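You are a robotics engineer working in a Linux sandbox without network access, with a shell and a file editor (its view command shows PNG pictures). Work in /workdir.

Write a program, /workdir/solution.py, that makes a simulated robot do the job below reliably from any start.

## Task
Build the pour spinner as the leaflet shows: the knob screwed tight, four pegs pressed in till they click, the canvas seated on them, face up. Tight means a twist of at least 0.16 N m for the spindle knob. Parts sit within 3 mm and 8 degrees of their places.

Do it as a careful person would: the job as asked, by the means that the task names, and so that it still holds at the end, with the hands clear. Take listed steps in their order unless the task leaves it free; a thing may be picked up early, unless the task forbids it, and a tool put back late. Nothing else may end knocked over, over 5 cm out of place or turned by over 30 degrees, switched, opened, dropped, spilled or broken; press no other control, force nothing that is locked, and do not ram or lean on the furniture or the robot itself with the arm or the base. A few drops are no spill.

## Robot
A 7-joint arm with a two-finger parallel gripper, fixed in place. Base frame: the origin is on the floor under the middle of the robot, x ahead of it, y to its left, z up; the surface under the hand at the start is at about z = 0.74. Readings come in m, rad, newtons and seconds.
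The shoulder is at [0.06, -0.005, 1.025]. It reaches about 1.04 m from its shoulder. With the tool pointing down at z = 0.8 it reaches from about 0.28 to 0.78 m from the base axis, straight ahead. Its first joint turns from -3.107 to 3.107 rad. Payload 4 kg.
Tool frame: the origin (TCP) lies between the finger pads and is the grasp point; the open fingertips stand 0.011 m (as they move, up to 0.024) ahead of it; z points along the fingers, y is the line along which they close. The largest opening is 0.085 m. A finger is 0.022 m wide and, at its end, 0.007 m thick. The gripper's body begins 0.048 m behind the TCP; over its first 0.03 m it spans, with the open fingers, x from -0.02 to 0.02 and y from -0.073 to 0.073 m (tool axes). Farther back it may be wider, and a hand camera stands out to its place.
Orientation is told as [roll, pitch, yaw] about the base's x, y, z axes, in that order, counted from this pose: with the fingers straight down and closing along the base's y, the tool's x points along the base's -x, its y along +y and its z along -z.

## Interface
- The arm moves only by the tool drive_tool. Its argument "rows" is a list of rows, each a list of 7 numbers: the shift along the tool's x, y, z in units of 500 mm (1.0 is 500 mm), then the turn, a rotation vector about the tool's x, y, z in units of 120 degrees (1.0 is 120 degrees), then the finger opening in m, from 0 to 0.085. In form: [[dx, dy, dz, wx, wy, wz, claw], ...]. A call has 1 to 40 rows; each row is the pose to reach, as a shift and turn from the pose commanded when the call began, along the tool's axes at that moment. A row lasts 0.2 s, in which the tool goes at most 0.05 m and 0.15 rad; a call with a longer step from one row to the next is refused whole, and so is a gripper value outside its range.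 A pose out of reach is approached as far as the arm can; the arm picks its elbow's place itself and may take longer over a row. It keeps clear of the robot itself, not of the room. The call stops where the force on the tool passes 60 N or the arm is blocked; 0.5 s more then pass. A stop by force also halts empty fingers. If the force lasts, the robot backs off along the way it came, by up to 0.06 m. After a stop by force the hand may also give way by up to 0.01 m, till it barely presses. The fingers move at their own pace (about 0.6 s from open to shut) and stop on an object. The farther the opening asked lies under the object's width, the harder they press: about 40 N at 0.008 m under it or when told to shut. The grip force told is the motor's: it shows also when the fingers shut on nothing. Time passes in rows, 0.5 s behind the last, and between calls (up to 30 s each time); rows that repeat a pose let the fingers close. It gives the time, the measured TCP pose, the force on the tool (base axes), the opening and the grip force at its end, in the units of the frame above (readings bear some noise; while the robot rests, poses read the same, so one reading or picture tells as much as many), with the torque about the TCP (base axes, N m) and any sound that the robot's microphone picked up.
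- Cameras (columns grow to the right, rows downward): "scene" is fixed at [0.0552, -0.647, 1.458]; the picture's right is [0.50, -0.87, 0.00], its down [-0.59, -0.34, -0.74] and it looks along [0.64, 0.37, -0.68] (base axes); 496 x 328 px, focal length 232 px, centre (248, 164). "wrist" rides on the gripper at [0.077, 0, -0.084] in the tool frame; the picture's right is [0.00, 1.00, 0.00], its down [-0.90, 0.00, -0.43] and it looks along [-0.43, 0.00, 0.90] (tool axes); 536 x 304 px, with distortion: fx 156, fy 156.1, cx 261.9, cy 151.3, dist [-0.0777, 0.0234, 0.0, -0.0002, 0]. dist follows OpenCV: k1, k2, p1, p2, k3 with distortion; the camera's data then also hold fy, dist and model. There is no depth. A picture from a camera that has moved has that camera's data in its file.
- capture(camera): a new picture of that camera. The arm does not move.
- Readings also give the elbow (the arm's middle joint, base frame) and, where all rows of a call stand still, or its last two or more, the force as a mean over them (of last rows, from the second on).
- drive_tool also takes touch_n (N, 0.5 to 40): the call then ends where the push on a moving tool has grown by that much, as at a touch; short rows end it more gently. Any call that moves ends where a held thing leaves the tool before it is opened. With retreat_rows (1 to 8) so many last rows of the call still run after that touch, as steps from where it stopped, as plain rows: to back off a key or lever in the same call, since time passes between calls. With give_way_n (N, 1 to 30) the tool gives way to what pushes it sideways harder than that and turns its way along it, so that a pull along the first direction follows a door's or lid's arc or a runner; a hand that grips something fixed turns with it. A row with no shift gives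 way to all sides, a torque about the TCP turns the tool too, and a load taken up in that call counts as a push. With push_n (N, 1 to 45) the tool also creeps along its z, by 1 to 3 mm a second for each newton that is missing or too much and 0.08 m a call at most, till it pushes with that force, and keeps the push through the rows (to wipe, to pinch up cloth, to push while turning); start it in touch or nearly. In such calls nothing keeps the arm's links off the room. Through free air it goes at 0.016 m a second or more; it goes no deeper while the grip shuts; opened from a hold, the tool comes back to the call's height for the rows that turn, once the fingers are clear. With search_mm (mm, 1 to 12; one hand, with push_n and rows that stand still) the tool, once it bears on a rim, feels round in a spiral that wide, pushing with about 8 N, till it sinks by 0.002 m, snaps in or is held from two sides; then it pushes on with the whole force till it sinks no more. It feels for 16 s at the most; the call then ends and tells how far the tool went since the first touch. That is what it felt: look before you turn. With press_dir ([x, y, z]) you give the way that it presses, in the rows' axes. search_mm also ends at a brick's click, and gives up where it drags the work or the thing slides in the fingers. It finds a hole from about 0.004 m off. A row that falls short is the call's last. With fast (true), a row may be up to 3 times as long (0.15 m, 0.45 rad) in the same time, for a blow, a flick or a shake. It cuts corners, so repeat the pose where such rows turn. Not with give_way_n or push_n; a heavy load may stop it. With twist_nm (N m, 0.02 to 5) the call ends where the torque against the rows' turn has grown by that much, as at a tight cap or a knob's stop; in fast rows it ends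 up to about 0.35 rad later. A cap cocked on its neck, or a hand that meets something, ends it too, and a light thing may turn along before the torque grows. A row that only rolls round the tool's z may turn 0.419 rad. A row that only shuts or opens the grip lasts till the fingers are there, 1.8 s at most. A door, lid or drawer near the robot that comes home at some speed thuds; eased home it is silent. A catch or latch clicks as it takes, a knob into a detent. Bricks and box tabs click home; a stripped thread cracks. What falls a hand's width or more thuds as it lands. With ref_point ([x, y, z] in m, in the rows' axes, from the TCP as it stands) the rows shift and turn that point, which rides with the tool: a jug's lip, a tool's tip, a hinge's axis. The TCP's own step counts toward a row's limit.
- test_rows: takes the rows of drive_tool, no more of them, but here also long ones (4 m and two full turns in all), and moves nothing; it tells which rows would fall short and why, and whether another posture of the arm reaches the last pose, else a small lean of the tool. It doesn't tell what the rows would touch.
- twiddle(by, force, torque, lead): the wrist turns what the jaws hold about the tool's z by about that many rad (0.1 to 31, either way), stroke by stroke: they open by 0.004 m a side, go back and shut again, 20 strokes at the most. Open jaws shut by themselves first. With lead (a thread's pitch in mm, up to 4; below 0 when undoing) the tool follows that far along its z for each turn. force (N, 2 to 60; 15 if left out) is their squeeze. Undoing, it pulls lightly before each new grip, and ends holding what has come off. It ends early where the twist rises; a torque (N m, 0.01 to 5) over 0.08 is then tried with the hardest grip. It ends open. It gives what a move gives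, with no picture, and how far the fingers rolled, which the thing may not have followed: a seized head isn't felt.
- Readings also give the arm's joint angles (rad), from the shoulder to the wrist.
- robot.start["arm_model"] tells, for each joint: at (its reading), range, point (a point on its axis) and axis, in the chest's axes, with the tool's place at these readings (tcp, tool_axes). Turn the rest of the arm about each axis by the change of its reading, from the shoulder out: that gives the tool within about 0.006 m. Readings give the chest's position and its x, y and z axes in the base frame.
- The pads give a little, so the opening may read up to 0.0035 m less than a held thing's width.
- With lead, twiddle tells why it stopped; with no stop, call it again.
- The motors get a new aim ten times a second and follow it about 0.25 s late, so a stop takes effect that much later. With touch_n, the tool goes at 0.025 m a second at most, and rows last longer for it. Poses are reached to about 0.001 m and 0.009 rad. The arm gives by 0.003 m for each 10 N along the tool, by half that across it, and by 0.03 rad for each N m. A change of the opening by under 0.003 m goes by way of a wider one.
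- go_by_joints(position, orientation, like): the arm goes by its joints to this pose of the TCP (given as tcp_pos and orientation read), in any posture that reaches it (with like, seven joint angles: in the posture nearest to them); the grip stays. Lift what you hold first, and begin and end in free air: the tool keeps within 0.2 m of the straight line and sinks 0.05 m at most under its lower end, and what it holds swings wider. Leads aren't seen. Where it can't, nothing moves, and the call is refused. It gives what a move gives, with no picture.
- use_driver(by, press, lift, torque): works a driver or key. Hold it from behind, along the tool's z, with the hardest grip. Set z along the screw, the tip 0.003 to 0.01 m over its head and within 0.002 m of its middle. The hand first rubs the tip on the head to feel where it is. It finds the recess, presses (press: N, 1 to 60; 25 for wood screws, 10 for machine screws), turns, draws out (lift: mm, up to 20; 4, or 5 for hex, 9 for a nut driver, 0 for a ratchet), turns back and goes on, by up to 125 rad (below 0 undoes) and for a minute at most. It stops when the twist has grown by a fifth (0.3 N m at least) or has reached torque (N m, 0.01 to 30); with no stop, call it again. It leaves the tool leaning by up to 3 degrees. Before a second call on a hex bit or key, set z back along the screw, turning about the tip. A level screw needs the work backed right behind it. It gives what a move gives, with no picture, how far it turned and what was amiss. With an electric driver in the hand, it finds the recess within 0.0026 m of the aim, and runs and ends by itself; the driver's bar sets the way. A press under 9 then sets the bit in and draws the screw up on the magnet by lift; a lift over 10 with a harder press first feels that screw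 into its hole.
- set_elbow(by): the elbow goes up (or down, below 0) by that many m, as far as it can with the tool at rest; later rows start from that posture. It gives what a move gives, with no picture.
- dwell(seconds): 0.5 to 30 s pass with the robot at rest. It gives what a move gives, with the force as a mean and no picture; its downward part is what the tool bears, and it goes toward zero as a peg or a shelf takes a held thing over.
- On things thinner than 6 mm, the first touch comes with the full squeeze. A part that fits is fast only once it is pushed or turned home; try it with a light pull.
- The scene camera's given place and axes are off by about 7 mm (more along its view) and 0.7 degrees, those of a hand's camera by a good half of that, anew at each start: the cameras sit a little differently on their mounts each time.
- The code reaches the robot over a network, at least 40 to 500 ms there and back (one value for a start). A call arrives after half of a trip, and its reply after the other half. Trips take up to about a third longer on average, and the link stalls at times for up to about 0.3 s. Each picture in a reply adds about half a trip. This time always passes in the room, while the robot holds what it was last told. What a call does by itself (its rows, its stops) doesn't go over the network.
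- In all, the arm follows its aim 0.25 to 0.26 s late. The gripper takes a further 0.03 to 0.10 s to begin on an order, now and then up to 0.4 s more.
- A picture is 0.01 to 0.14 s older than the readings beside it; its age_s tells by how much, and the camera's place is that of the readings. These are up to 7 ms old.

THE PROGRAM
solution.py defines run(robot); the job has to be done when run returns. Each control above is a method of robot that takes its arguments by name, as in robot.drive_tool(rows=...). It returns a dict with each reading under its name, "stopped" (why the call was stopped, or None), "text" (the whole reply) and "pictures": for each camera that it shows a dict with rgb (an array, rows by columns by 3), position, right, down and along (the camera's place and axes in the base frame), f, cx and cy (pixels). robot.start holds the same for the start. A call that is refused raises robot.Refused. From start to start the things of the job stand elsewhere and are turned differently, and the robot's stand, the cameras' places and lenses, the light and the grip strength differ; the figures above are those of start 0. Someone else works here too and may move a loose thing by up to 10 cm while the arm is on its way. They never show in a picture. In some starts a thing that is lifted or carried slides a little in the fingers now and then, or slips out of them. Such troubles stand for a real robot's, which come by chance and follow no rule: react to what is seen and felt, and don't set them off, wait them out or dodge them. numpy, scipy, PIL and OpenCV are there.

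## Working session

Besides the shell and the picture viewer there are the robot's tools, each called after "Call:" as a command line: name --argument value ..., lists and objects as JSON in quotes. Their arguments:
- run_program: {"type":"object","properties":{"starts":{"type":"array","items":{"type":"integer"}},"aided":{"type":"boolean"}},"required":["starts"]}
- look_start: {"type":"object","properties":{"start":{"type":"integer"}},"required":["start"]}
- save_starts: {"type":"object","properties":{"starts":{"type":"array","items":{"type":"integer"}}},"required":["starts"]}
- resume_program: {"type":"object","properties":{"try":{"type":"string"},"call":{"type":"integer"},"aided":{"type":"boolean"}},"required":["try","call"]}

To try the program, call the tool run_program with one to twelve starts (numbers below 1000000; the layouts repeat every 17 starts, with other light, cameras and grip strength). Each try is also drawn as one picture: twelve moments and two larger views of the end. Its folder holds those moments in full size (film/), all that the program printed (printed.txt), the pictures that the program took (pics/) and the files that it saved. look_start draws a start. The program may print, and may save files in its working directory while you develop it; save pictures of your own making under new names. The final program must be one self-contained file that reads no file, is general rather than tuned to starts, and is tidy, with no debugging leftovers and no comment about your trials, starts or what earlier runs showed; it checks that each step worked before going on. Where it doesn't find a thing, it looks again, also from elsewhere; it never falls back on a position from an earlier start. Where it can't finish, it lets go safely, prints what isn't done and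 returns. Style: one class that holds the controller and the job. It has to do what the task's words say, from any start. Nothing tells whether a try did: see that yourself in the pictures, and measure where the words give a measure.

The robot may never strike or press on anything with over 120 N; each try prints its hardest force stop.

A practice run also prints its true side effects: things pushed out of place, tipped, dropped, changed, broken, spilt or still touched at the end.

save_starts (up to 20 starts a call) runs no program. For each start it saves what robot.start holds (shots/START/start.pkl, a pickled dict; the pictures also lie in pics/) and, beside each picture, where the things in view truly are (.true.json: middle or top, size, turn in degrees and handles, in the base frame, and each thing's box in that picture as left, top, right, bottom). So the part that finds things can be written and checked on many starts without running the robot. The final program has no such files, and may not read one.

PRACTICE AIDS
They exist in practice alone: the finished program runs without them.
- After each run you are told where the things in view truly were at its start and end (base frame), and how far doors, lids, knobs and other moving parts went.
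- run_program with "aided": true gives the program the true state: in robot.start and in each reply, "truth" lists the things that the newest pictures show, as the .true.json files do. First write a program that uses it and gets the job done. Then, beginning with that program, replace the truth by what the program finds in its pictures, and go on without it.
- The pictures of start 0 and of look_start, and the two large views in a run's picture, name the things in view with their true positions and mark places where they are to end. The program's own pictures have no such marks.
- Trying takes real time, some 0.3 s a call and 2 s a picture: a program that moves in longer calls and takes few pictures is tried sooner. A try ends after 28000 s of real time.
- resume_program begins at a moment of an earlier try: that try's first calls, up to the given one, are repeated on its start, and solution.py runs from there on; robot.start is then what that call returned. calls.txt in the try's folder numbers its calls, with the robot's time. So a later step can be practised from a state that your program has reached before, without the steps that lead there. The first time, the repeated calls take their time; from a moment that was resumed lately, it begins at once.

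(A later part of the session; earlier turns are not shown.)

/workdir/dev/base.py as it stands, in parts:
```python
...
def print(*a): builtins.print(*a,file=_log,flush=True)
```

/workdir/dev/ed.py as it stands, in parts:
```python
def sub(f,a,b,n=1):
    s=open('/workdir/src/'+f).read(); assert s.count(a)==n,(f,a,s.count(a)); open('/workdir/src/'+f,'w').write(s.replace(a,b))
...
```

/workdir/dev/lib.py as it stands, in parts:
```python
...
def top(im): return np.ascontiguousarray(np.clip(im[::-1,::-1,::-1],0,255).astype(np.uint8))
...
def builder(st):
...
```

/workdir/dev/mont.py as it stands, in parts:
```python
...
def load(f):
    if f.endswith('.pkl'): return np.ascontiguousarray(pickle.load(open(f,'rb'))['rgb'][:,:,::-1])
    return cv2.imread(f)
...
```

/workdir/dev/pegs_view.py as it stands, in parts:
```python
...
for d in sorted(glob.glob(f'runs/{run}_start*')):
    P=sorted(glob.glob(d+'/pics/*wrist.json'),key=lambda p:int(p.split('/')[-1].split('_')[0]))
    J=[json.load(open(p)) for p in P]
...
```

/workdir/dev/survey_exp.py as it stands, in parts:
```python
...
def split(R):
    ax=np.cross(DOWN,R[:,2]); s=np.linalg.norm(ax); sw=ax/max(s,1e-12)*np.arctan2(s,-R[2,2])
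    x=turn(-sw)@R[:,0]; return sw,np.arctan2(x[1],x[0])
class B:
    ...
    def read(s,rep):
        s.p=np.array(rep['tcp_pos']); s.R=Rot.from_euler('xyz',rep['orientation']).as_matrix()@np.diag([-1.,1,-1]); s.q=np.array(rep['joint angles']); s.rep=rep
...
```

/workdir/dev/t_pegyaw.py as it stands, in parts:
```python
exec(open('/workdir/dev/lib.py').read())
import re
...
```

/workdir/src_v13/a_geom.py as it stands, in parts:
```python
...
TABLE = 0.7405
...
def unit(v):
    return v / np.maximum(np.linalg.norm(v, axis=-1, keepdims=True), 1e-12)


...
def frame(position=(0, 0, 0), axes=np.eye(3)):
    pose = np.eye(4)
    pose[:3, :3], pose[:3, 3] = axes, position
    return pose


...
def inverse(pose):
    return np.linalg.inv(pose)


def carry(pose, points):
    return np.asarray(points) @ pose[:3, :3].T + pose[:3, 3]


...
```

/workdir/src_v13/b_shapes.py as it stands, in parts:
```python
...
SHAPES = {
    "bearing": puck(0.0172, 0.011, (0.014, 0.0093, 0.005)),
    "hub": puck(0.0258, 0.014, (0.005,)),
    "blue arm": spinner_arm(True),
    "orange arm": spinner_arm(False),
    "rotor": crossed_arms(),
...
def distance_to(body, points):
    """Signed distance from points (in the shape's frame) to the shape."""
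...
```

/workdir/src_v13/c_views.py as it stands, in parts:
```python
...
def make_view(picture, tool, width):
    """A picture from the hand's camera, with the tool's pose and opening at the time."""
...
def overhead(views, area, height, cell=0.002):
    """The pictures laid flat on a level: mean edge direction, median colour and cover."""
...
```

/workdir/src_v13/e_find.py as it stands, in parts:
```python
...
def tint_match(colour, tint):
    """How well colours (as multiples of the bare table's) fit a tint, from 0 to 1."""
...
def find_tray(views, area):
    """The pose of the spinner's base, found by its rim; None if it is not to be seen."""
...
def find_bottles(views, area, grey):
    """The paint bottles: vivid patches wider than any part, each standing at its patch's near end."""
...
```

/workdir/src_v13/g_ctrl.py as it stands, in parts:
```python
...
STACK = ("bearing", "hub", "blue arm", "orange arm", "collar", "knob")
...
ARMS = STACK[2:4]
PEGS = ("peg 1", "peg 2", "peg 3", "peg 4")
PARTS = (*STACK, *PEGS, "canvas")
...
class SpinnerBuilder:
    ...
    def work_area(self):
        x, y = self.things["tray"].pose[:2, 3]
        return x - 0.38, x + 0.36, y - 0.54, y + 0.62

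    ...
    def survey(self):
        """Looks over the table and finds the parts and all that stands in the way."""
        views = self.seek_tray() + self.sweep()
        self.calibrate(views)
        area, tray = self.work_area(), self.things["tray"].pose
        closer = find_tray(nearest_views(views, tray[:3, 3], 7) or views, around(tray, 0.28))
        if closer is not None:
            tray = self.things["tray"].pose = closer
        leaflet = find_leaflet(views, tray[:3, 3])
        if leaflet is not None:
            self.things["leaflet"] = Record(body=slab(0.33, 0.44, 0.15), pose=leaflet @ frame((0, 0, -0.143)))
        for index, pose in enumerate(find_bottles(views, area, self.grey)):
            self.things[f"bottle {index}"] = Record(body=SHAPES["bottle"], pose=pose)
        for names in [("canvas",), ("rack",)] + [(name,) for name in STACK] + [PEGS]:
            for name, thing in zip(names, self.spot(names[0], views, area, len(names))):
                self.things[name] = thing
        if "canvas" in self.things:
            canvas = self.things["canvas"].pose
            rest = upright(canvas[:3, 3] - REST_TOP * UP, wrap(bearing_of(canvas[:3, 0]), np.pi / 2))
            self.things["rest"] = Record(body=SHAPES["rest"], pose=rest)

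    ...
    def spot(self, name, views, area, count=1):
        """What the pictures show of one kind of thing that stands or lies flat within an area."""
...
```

```bash
cd /workdir; cat src/e_find.py | sed -n 1,260p
```

```text
# ---------------------------------------------------------------- finding things

def row_of(xs, ys, z):
    return np.array([[x, y, z] for x in xs for y in ys])


def lying(position, yaw):
    """A peg on its side, its middle over `position` and its nub toward `yaw`."""
    axes = turn(yaw * UP) @ turn([0, np.radians(83.7), 0])
    return frame(position + 0.007 * UP - 0.0275 * heading(yaw), axes)


def peg_profile():
    """The outline of a lying peg as seen from above."""
    half = [(0, 0.0038), (0.009, 0.0038), (0.009, 0.008), (0.036, 0.008), (0.045, 0.012),
            (0.045, 0.0048), (0.055, 0.0036)]
    path = [(z - 0.0275, r, 0.01) for z, r in half + [(z, -r) for z, r in half[::-1]] + half[:1]]
    return shape(lines=list(pairs(path)), pitch=0.0015)


def look_of(name, level, face, tint, least, yaws=(0.0,), drawn=None, pose=upright, beside=None):
    """How a thing shows: the height of its clearest edges, spots on its top and their tint,
    the least score that counts, the turns to try, and spots beside it that are darker."""
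    return Record(name=name, level=level, face=face, tint=tint, least=least, yaws=yaws,
                  drawn=drawn or SHAPES[name], pose=pose, beside=beside)


HALF_TURN = np.arange(45) * np.pi / 45
ARM_FACE = row_of((-0.06, -0.04, -0.02, 0.02, 0.04, 0.06), (-0.004, 0.004), 0.014)
PEG_AXIS = np.outer((0.014, 0.02, 0.026, 0.032, 0.038), UP)
LOOKS = {
    "bearing": look_of("bearing", 0.011, ring_of(0.0117, 0.011), "red", 0.38),
    "hub": look_of("hub", 0.014, ring_of(0.017, 0.014), "black", 0.45),
    "blue arm": look_of("blue arm", 0.014, ARM_FACE, "blue", 0.5, HALF_TURN),
    "orange arm": look_of("orange arm", 0.014, ARM_FACE, "orange", 0.5, HALF_TURN),
    "collar": look_of("collar", 0.010, ring_of(0.009, 0.010), "brass", 0.42),
    "knob": look_of("knob", 0.012, ring_of(0.009, 0.0175), "black", 0.48),
    "peg": look_of("peg", 0.045, ring_of(0.0085, 0.045), "white", 0.38),
    "lying peg": look_of("peg", 0.010, PEG_AXIS, "white", 0.28, np.arange(30) * np.pi / 15, peg_profile(),
                         lying, np.r_[PEG_AXIS[:4] + (0, 0.013, 0), PEG_AXIS[:4] - (0, 0.013, 0)]),
    "canvas": look_of("canvas", 0.016, row_of((-0.05, 0, 0.05), (-0.05, 0, 0.05), 0.016), "white", 0.55,
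                      HALF_TURN[:23]),
    "rack": look_of("rack", 0.016, row_of((-0.09, -0.05, 0, 0.05, 0.09), (-0.008, 0.008), 0.016), "wood", 0.45,
                    HALF_TURN),
}


ARM_HOLES = row_of((-PEG_RADIUS, PEG_RADIUS), (0,), 0.014), 1
HOLES = {"blue arm": ARM_HOLES, "orange arm": ARM_HOLES, "knob": (np.zeros((1, 3)), -1)}
HOLE_CONTRAST = 0.28
# How a peg rests on the tray's rim: its middle's radius and height, its nub's bearing from outward, its tilt.
LEANING = ((0.112, 0.031, 0, 0.8), (0.106, 0.028, np.pi, 1.97), (0.112, 0.030, np.pi, 2.23),
           (0.150, 0.021, 0, 2.25), (0.145, 0.023, np.pi, 0.7))


def peg_look(pose):
    return LOOKS["peg" if tilt_of(pose) < 1 else "lying peg"]


def above(value, low, high):
    return np.clip((value - low) / (high - low), 0, 1)


def tint_match(colour, tint):
    """How well colours (as multiples of the bare table's) fit a tint, from 0 to 1."""
    r, g, b = np.moveaxis(np.log(np.maximum(colour, 0) + 0.04), -1, 0)
    vivid = np.maximum(np.maximum(r, g), b) - np.minimum(np.minimum(r, g), b)
    if tint == "red":
        return above(r - g, 0.08, 0.3) * above(g - b, 0.7, 0.35)
    if tint == "black":
        return above(g, -0.25, -0.65) * above(vivid, 0.7, 0.4)
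    if tint == "blue":
        return above(b - r, 0.35, 0.7) * above(g - r, 0.1, 0.3)
    if tint == "orange":
        return above(r - g, 0.2, 0.42) * above(r - b, 0.45, 0.8)
    if tint == "brass":
        return above(g - b, 0.15, 0.45) * above(r - g, 0.65, 0.4) * above(r - g, -0.15, 0)
    if tint == "wood":
        return above(r - b, 0.15, 0.35) * above(r - g, 0.5, 0.3)
    if tint == "vivid":
        return above(vivid, 0.7, 1.1)
    return above(vivid, 0.45, 0.25) * above(g, -1.3, -0.7)


def colours_at(views, points):
    pixels = [project(view, points) for view in views]
    return np.vstack([sample(view.rgb, p)[sample(view.clear, p) > 0.99] for view, p in zip(views, pixels)])


def face_tint(views, look, pose, grey):
    """How well the thing's top has its colour in the pictures that show it."""
    colours = colours_at(views, carry(pose, look.face))
    if len(colours) < 3:
        return 0.0
    tint = float(tint_match(colours / grey, look.tint).mean())
    if look.beside is not None:
        beside = colours_at(views, carry(pose, look.beside))
        tint *= above(np.log((colours.mean() + 9) / (beside.mean() + 9)), 0.02, 0.15) if len(beside) else 0
    return tint


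def nearest_views(views, point, count):
    """The pictures that show a point from nearest."""
    showing = [view for view in views if sample(view.clear, project(view, point[None]))[0] > 0.99]
    return sorted(showing, key=lambda view: length(view.eye - point))[:count]


def mean_over(level, image, points):
    """For every place on a level, the image's mean at these points around it."""
    spots = np.round(points[:, :2] / level.cell).astype(int)
    half = np.abs(spots).max()
    padded = cv2.copyMakeBorder(image, half, half, half, half, cv2.BORDER_REPLICATE)
    return sum(padded[i:i + image.shape[0], j:j + image.shape[1]] for i, j in spots + half) / len(spots)


def likely_places(views, look, area, floor, grey, count, allowed):
    """The (score, pose) places within an area at which edges and colour suggest a thing lying on a floor."""
    level = overhead(views, area, floor + look.level)
    tinted = tint_match(level.colour / grey, look.tint).astype(np.float32)
    light = np.log(level.colour[..., 1] + 9)
    best, best_yaw = np.zeros(tinted.shape), np.zeros(tinted.shape)
    for yaw in look.yaws:
        pose = look.pose(np.zeros(3), yaw)
        colour = mean_over(level, tinted, carry(pose, look.face))
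        if look.beside is not None:
            colour *= above(mean_over(level, light, carry(pose, look.face))
                            - mean_over(level, light, carry(pose, look.beside)), 0.02, 0.15)
        score = match(level, look.drawn, look.level, yaw) * (0.15 + 0.85 * colour)
        best_yaw[score > best] = yaw
        best = np.maximum(best, score)
    best *= allowed(level.grid)
    return [(best[spot], look.pose(np.array([*level.grid[spot][:2], floor]), best_yaw[spot]))
            for spot in peaks(best, count, 8, 0.12)]


def candidates(views, look, area, floor, grey, count, allowed):
    """Things of one look that lie flat on a floor within an area, fitted and rated."""
    body, found = SHAPES[look.name], []
    for likely, start in likely_places(views, look, area, floor, grey, count, allowed):
        showing = nearest_views(views, carry(start, body.middle), 5) or views
        result = fit(showing, body, start, (0.003, 0.003, 0, 0, 0, 0.1 * (len(look.yaws) > 1)), reaches=(2.5, 2, 1.5))
        score = np.sqrt(result.support * likely * face_tint(showing, look, result.pose, grey))
        found.append(Record(body=body, look=look, pose=result.pose, floor=floor, score=score))
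    return [thing for thing in found if thing.score > look.least]


def any_tint(views, look, pose, grey):
    """How well a thing that lies anyhow has its colour, on whichever side each picture shows."""
    sides = [Record(tint=look.tint, beside=None, face=look.face * (1, 1, 0) + share * SHAPES[look.name].middle)
             for share in (0, 1, 2)]
    tints = [max(face_tint([view], side, pose, grey) for side in sides) for view in views]
    return float(np.mean(sorted(tints)[len(tints) // 3:]))


def right_way_up(views, name, pose, last):
    """The pose or its overturned twin, as the holes in one face tell; a part set on edge still faces as it did."""
    twins = sorted((pose, overturned(SHAPES[name], pose)), key=tilt_of)

    def shows_holes(twin):
        holes, facing = HOLES[name]
        contrasts = []
        for view, hole in product(views, holes):
            inside, beside = (colours_at([view], carry(twin, hole + ring_of(r, 0))) for r in (0.0015, 0.0075))
            if facing * twin[:3, 2] @ unit(view.eye - carry(twin, hole)) > 0.4 and len(inside) and len(beside):
                contrasts.append(np.log((np.median(beside.sum(1)) + 9) / (inside.sum(1).mean() + 9)))
        return (np.mean(contrasts) - HOLE_CONTRAST if contrasts else 0.0) + 0.5 * twin[:2, 2] @ last[:2, 2]

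    return max(twins, key=shows_holes) if name in HOLES else twins[0]


def best_fits(views, body, starts, others, reaches, flat=False):
    """The fits from several starts, the best first; a flat one keeps its height and stays level."""
    spin = 0.0045 / body.size
    slack = (0.003, 0.003, 0, 0, 0, spin) if flat else (0.003, 0.003, 0.006, spin, spin, spin)
    return sorted((fit(views, body, pose, slack, others, reaches, body.middle) for pose in starts),
                  key=lambda result: -result.support)


def tumbled(views, look, start, floor, grey, others, last):
    """A thing near a start that may lie flat on the floor, tilted, on its edge or upside down, fitted and rated."""
    body = SHAPES[look.name]
    middle, yaw = carry(start, body.middle), bearing_of(start[:3, 0])
    views = nearest_views(views, middle, 4) or views
    tilted = [turned(start, tilt * heading(yaw + k * np.pi / 4), middle)
              for tilt in (0.2, 0.45, 0.9, np.pi / 2) for k in range(8)]
    rough = best_fits(views, body, [start] + tilted, others, (5, 3, 2))
    free = best_fits(views, body, [result.pose for result in rough[:4]], others, (3, 2, 1.5, 1.5))[0]
    level = upright([*carry(free.pose, body.middle)[:2], floor], bearing_of(free.pose[:3, 0]))
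    flat = best_fits(views, body, [level, overturned(body, level)], others, (4, 3, 2, 1.5, 1.5), flat=True)[0]
    best = flat if flat.support > free.support - 0.06 else free
    pose = right_way_up(views, look.name, best.pose, last)
    score = 0.6 * np.sqrt(best.support * any_tint(views, look, pose, grey) * above(best.seen, 0, 120))
    lowest = np.vstack(pieces_of(body, pose))[:, 2].min()
    return Record(body=body, look=look, pose=pose, floor=max(TABLE, lowest), score=score)


def leaning_pegs(views, tray, grey, others):
    """The pegs that may lean on the tray's rim, from inside or outside and with either end, fitted and rated."""
    body, rough, found = SHAPES["peg"], [], []
    on_rim = [upright((radius, 0, height), way + skew) @ frame(axes=turn([0, tilt, 0])) @ frame(-body.middle)
              for (radius, height, way, tilt), skew in product(LEANING, (0, -0.5, 0.5))]
    for sector in (upright(tray, bearing) for bearing in np.radians(range(0, 360, 3))):
        near = nearest_views(views, carry(sector, (TRAY_RADIUS, 0, TRAY_RIM)), 3)
        fits = best_fits(near, body, [sector @ pose for pose in on_rim], (), (3, 2))
        rough += [(result, near) for result in fits if result.seen > 100]
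    for result, near in sorted(rough, key=lambda entry: -entry[0].support)[:12]:
        result = best_fits(near, body, [result.pose], others, (3, 2, 2, 1.5, 1.5))[0]
        score = result.support * np.sqrt(face_tint(near, LOOKS["lying peg"], result.pose, grey))
        found.append(Record(body=body, look=peg_look(result.pose), pose=result.pose, floor=TABLE + TRAY_FLOOR,
                            score=score))
    return [peg for peg in found if peg.score > 0.48]


def find_tray(views, area):
    """The pose of the spinner's base, found by its rim; None if it is not to be seen."""
    level = overhead(views, area, TABLE + TRAY_RIM, 0.005)
    for spot in peaks(match(level, SHAPES["tray"], TRAY_RIM), 1, 1, 0.55):
        start = upright([*level.grid[spot][:2], TABLE])
        return fit(views, SHAPES["tray"], start, (0.01, 0.01, 0, 0, 0, 0)).pose
    return None


def find_leaflet(views, tray):
    """The leaflet that leans behind the tray, found by its long lower edge."""
    x, y = tray[:2]
    level = overhead(views, (x + TRAY_RADIUS, x + 0.34, y - 0.45, y + 0.45), TABLE + 0.004, 0.003)
    foot = shape(lines=[((0, -0.21, 0), (0, 0.21, 0))], pitch=0.003)
    found = []
    for yaw in np.arange(-0.2, 0.21, 0.0125):
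        score = match(level, foot, 0, yaw)
        found += [(score[spot], yaw, level.grid[spot]) for spot in peaks(score, 1, 1, 0.25)]
    fits = []
    for _, yaw, middle in sorted(found, key=lambda entry: -entry[0])[:2]:
        for aside in np.arange(-0.03, 0.031, 0.01):
            start = upright(middle, yaw) @ frame((0, aside, 0), turn([0, LEAFLET_LEAN - np.pi / 2, 0]))
            fits.append(fit(nearest_views(views, middle, 4) or views, SHAPES["leaflet"],
                            start @ frame((0.1565, 0, -0.004)), (0.01, 0.01, 0, 0, 0, 0.03), reaches=(4, 3, 2)))
    return max(fits, key=lambda result: result.support).pose if fits else None


def find_bottles(views, area, grey):
    """The paint bottles: vivid patches wider than any part, each standing at its patch's near end."""
    level = overhead(views, area, TABLE + 0.01, 0.004)
    vivid = ((tint_match(level.colour / grey, "vivid") > 0.5) & (level.cover > 0.1)).astype(np.uint8)
    wide = cv2.erode(vivid, cv2.getStructuringElement(cv2.MORPH_ELLIPSE, (9, 9)), borderValue=0)
    count, labels = cv2.connectedComponents(wide)
    feet = [min(level.grid[labels == label], key=lambda p: length(p[:2])) for label in range(1, count)]
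    return [upright([*foot[:2] + 0.01 * unit(foot[:2]), TABLE]) for foot in feet]
```

View /workdir/runs/056_start322/film.png

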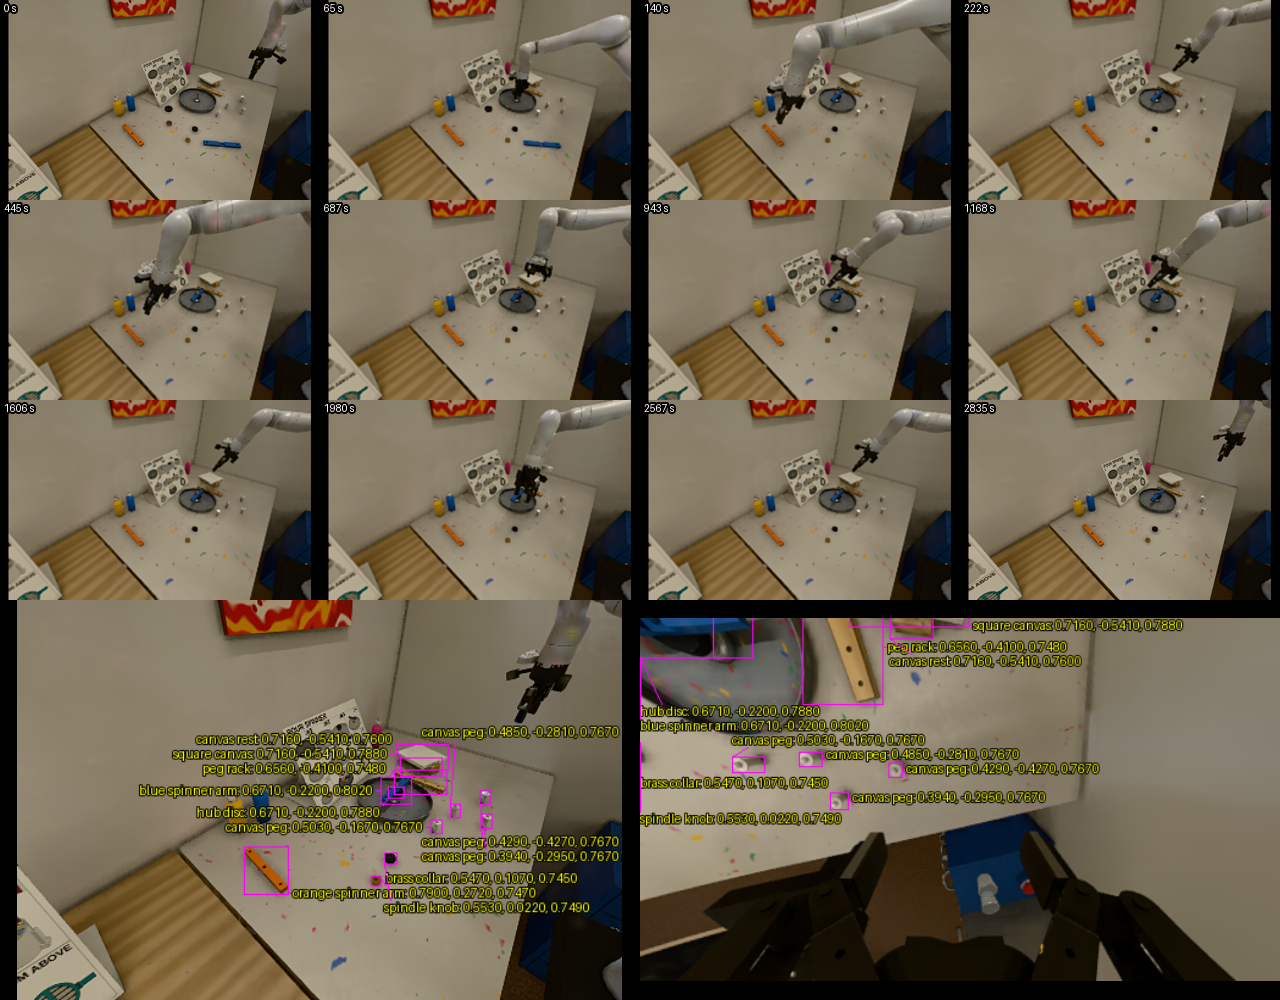

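```bash
cd /workdir; cat > dev/replay.py <<'E'
exec(open('/workdir/dev/lib.py').read())
CAM=frame((0.077,0,-0.084),np.array([[0,1,0],unit(np.array([-0.9,0,-0.43])),unit(np.array([-0.43,0,0.9]))]).T)
def run_views(d,n=12):
    P=sorted(glob.glob(d+'/pics/*wrist.json'),key=lambda p:int(p.split('/')[-1].split('_')[0]))[:n]; out=[]
    for p in P:
        j=json.load(open(p)); j['rgb']=cv2.imread(p[:-4]+'png')[:,:,::-1]
        u,_,vt=np.linalg.svd(np.array([j[k] for k in ('right','down','along')]).T)
        out.append(make_view(j,frame(j['position'],u@vt)@inverse(CAM),0.085))
    return out
def replay(d):
    vs=run_views(d); b=builder(dict(things={},mount=np.eye(4)))
    tray=find_tray(vs[1:],(0.25,1.0,-0.8,0.6)); b.things['tray']=Record(body=SHAPES['tray'],pose=tray)
    b.seek_tray=lambda: vs[:1]; b.sweep=lambda: vs[1:]; b.survey(); return b,vs
E
python - <<'E'
exec(open('dev/replay.py').read())
b,vs=replay('runs/056_start322')
for k,t in b.things.items(): print(k,t.pose[:3,3].round(3),round(getattr(t,'score',0),2))
level=overhead(vs,b.work_area(),TABLE+0.01,0.004)
vivid=((tint_match(level.colour/b.grey,'vivid')>0.5)&(level.cover>0.1)).astype(np.uint8)
wide=cv2.erode(vivid,cv2.getStructuringElement(cv2.MORPH_ELLIPSE,(9,9)),borderValue=0)
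im=np.vstack([top(level.colour),top(np.dstack([vivid*120+wide*135]*3).astype(float))])
cv2.imwrite('/tmp/b322.png',cv2.resize(im,None,fx=2.5,fy=2.5))
E
grep -n '"bottle"' src/b_shapes.py; nproc
```

```text
tray [ 0.671 -0.22   0.74 ] 0
leaflet [ 1.045 -0.195  0.799] 0
bottle 0 [0.729 0.279 0.74 ] 0
bottle 1 [0.769 0.275 0.74 ] 0
bottle 2 [0.846 0.267 0.74 ] 0
bottle 3 [ 0.965 -0.577  0.74 ] 0
bottle 4 [0.974 0.145 0.74 ] 0
bottle 5 [0.974 0.21  0.74 ] 0
bottle 6 [ 0.997 -0.614  0.74 ] 0
bottle 7 [1.022 0.129 0.74 ] 0
canvas [ 0.716 -0.542  0.781] 0.81
rack [ 0.655 -0.41   0.74 ] 0.86
bearing [0.689 0.08  0.74 ] 0.8
hub [ 0.769 -0.018  0.74 ] 0.84
blue arm [0.405 0.018 0.74 ] 0.85
orange arm [0.801 0.27  0.74 ] 0.6
collar [0.547 0.107 0.74 ] 0.84
knob [0.553 0.021 0.74 ] 0.77
peg 1 [ 0.393 -0.295  0.74 ] 0.68
peg 2 [ 0.484 -0.282  0.74 ] 0.66
peg 3 [ 0.502 -0.167  0.74 ] 0.66
peg 4 [ 0.428 -0.427  0.74 ] 0.58
rest [ 0.716 -0.542  0.74 ] 0
93:    "bottle": shape(walls=[(0, 0.12, 0.025, 0.025, 0), (0.12, 0.16, 0.02, 0.008, 0)],
2
```

View /tmp/b322.png

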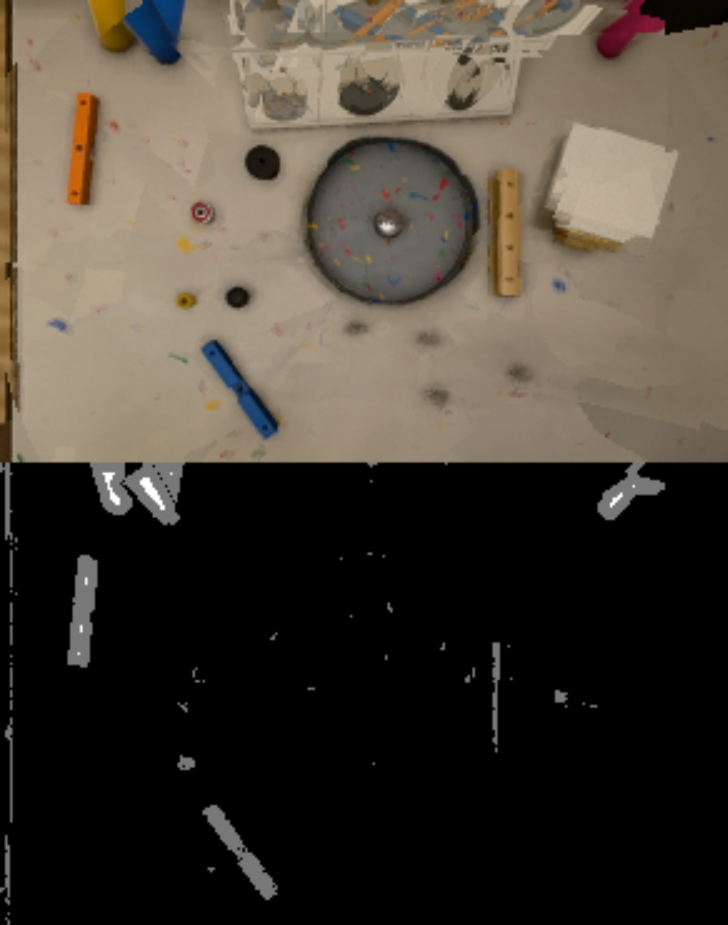

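```bash
cd /workdir; python - <<'E'
exec(open('/workdir/dev/ed.py').read())
sub('g_ctrl.py','''        for index, pose in enumerate(find_bottles(views, area, self.grey)):
            self.things[f"bottle {index}"] = Record(body=SHAPES["bottle"], pose=pose)
        for names in [("canvas",), ("rack",)] + [(name,) for name in STACK] + [PEGS]:
            for name, thing in zip(names, self.spot(names[0], views, area, len(names))):
                self.things[name] = thing
''','''        for name in ("canvas", "rack", *ARMS):
            self.things.update(zip([name], self.spot(name, views, area)))
        arms = [self.things[name] for name in ARMS if name in self.things]
        for index, pose in enumerate(find_bottles(views, area, self.grey, arms)):
            self.things[f"bottle {index}"] = Record(body=SHAPES["bottle"], pose=pose)
        for names in [(name,) for name in STACK if name not in ARMS] + [PEGS]:
            self.things.update(zip(names, self.spot(names[0], views, area, len(names))))
''')
sub('e_find.py','''def find_bottles(views, area, grey):
    """The paint bottles: vivid patches wider than any part, each standing at its patch's near end."""
    level = overhead(views, area, TABLE + 0.01, 0.004)
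    vivid = ((tint_match(level.colour / grey, "vivid") > 0.5) & (level.cover > 0.1)).astype(np.uint8)
''','''def find_bottles(views, area, grey, arms):
    """The paint bottles: wide vivid patches other than the spinner's arms, each standing at its near end."""
    level = overhead(views, area, TABLE + 0.01, 0.004)
    vivid = ((tint_match(level.colour / grey, "vivid") > 0.5) & (level.cover > 0.1)).astype(np.uint8)
    for arm in arms:
        vivid[distance_to(arm.body, carry(inverse(arm.pose), level.grid)) < 0.005] = 0
''')
E
cat > /tmp/cmp.py <<'E'
import os,sys; os.environ['OMP_NUM_THREADS']=os.environ['OPENBLAS_NUM_THREADS']='1'
exec(open('/workdir/dev/replay.py').read())
cv2.setNumThreads(1)
for d in sys.argv[1:]:
    b,vs=replay(d)
    old=[p[:2,3].round(2).tolist() for p in find_bottles(vs,b.work_area(),b.grey,[])]
    new=[t.pose[:2,3].round(2).tolist() for k,t in b.things.items() if k.startswith('bottle')]
    print(d[-3:],[(b.things[n].pose[:2,3].round(3).tolist(),round(float(b.things[n].score),2)) if n in b.things else None for n in ('canvas',*ARMS)],'missing',[n for n in PARTS if n not in b.things],'dropped',[o for o in old if o not in new],'near',[p for p in new if p[0]<0.85],flush=True)
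E
(timeout 150 python /tmp/cmp.py runs/056_start32{2,0,1,3,4,5,6,7,8} > /tmp/c1.txt 2>&1 &  timeout 150 python /tmp/cmp.py runs/056_start3{29,30,31} runs/055_start31{5,6,7,8,9} > /tmp/c2.txt 2>&1; wait); cat /tmp/c1.txt /tmp/c2.txt
```

```text
322 [([0.716, -0.542], 0.81), ([0.405, 0.018], 0.85), ([0.79, 0.271], 0.83)] missing [] dropped [[0.73, 0.28], [0.77, 0.28], [0.84, 0.27], [0.97, -0.58], [0.96, 0.14], [1.0, -0.62]] near []
320 [([0.607, -0.699], 0.83), ([0.448, 0.089], 0.72), ([0.564, -0.051], 0.84)] missing [] dropped [] near []
321 [([0.59, -0.655], 0.81), ([0.735, 0.153], 0.8), ([0.496, 0.137], 0.83)] missing [] dropped [[0.91, -0.63]] near []
323 [([0.719, -0.623], 0.82), ([0.77, 0.034], 0.76), ([0.519, -0.041], 0.87)] missing [] dropped [[0.91, 0.04]] near []
324 [([0.672, -0.745], 0.82), ([0.612, -0.191], 0.77), ([0.642, -0.011], 0.84)] missing [] dropped [[0.93, 0.0], [0.95, -0.75], [0.95, -0.75]] near []
325 [([0.597, -0.686], 0.8), ([0.627, -0.121], 0.72), ([0.71, 0.179], 0.81)] missing [] dropped [[0.97, -0.69], [0.98, 0.05], [0.99, 0.12], [1.01, 0.08]] near []
326 [([0.693, -0.736], 0.8), ([0.51, -0.061], 0.78), ([0.68, -0.151], 0.84)] missing [] dropped [] near []
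327 [([0.637, -0.603], 0.83), ([0.613, -0.048], 0.69), ([0.427, -0.119], 0.8)] missing [] dropped [[0.92, 0.04], [0.94, -0.7]] near []
328 [([0.743, -0.432], 0.79), ([0.621, 0.119], 0.74), ([0.5, 0.288], 0.76)] missing [] dropped [[0.91, -0.43], [0.93, 0.37], [0.96, 0.39]] near []
329 [([0.61, -0.654], 0.82), ([0.653, -0.069], 0.77), ([0.41, -0.253], 0.85)] missing [] dropped [[0.97, 0.11], [1.02, 0.03]] near []
330 [([0.638, -0.496], 0.86), ([0.344, 0.122], 0.81), ([0.552, 0.092], 0.86)] missing [] dropped [] near []
331 [([0.635, -0.704], 0.84), ([0.497, 0.085], 0.72), ([0.462, -0.056], 0.85)] missing [] dropped [] near []
315 [([0.599, -0.578], 0.84), ([0.588, -0.096], 0.8), ([0.386, 0.007], 0.84)] missing [] dropped [[0.93, 0.09], [0.97, 0.08]] near []
316 [([0.565, -0.44], 0.81), ([0.653, 0.145], 0.79), ([0.729, 0.22], 0.87)] missing [] dropped [[0.93, 0.37], [0.95, 0.38]] near []
317 [([0.602, -0.711], 0.78), ([0.653, -0.176], 0.83), ([0.533, 0.074], 0.85)] missing [] dropped [[0.93, -0.01], [0.94, 0.0]] near []
318 [([0.78, -0.654], 0.82), ([0.427, -0.157], 0.79), ([0.602, 0.016], 0.84)] missing [] dropped [[0.96, -0.68]] near []
319 [([0.685, -0.598], 0.8), ([0.398, -0.072], 0.82), ([0.601, 0.003], 0.88)] missing [] dropped [[0.92, 0.22], [0.95, 0.18]] near []
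```

View /workdir/runs/056_start329/film.png

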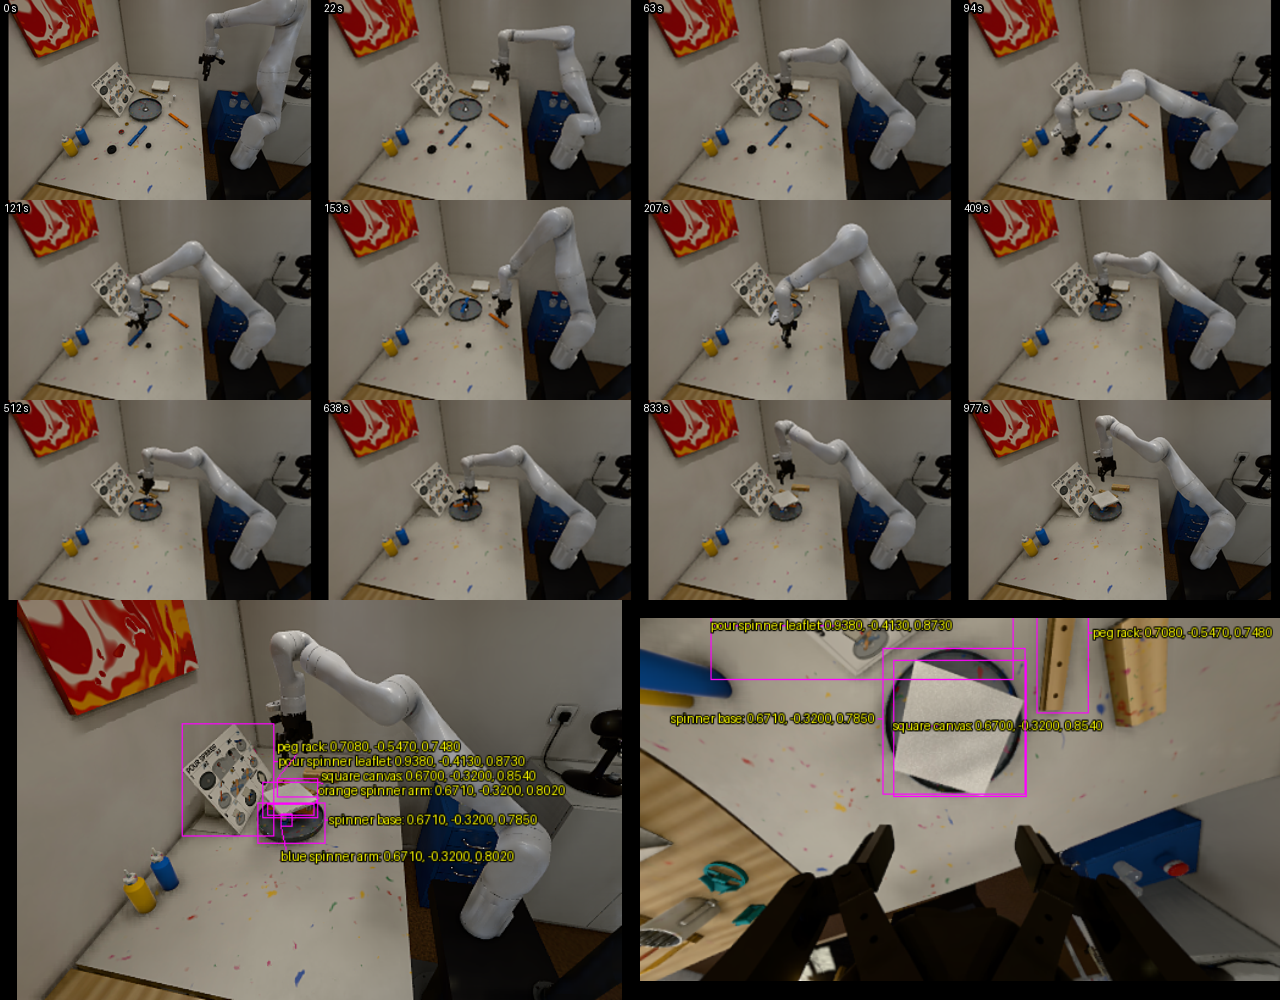

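```bash
cd /workdir; cat > /tmp/cmp2.py <<'E'
import os,sys; os.environ['OMP_NUM_THREADS']=os.environ['OPENBLAS_NUM_THREADS']='1'
exec(open('/workdir/dev/replay.py').read())
cv2.setNumThreads(1)
for d in sys.argv[1:]:
    b,vs=replay(d)
    old,new=([p[:2,3].round(3).tolist() for p in find_bottles(vs,b.work_area(),b.grey,a)] for a in ([],[b.things[n] for n in ARMS]))
    print(d[-3:],'dropped',[o for o in old if o not in new],'kept',new,flush=True)
E
(python /tmp/cmp2.py runs/056_start32{2,4} > /tmp/c1.txt 2>&1 & python /tmp/cmp2.py runs/056_start32{5,8} > /tmp/c2.txt 2>&1; wait); cat /tmp/c1.txt /tmp/c2.txt
awk 'length>120' src/*.py; dev/mk clean; rm -rf src_v14; cp -r src src_v14; cp solution.py /tmp/clean_v14.py; python -c "import solution; print('ok')"
```

```text
322 dropped [[0.732, 0.279], [0.768, 0.275], [0.844, 0.267]] kept [[0.967, -0.581], [0.965, 0.141], [0.972, 0.214], [0.999, -0.618], [1.021, 0.129]]
324 dropped [] kept [[0.912, -0.014], [0.926, -0.736], [0.928, 0.002], [0.928, 0.066], [0.946, -0.748], [0.954, -0.752]]
325 dropped [] kept [[0.972, -0.686], [0.978, 0.052], [0.986, 0.125], [1.006, 0.076]]
328 dropped [] kept [[0.907, 0.289], [0.914, -0.427], [0.922, -0.431], [0.926, 0.365], [0.962, 0.385]]
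2112 solution.py
ok
```

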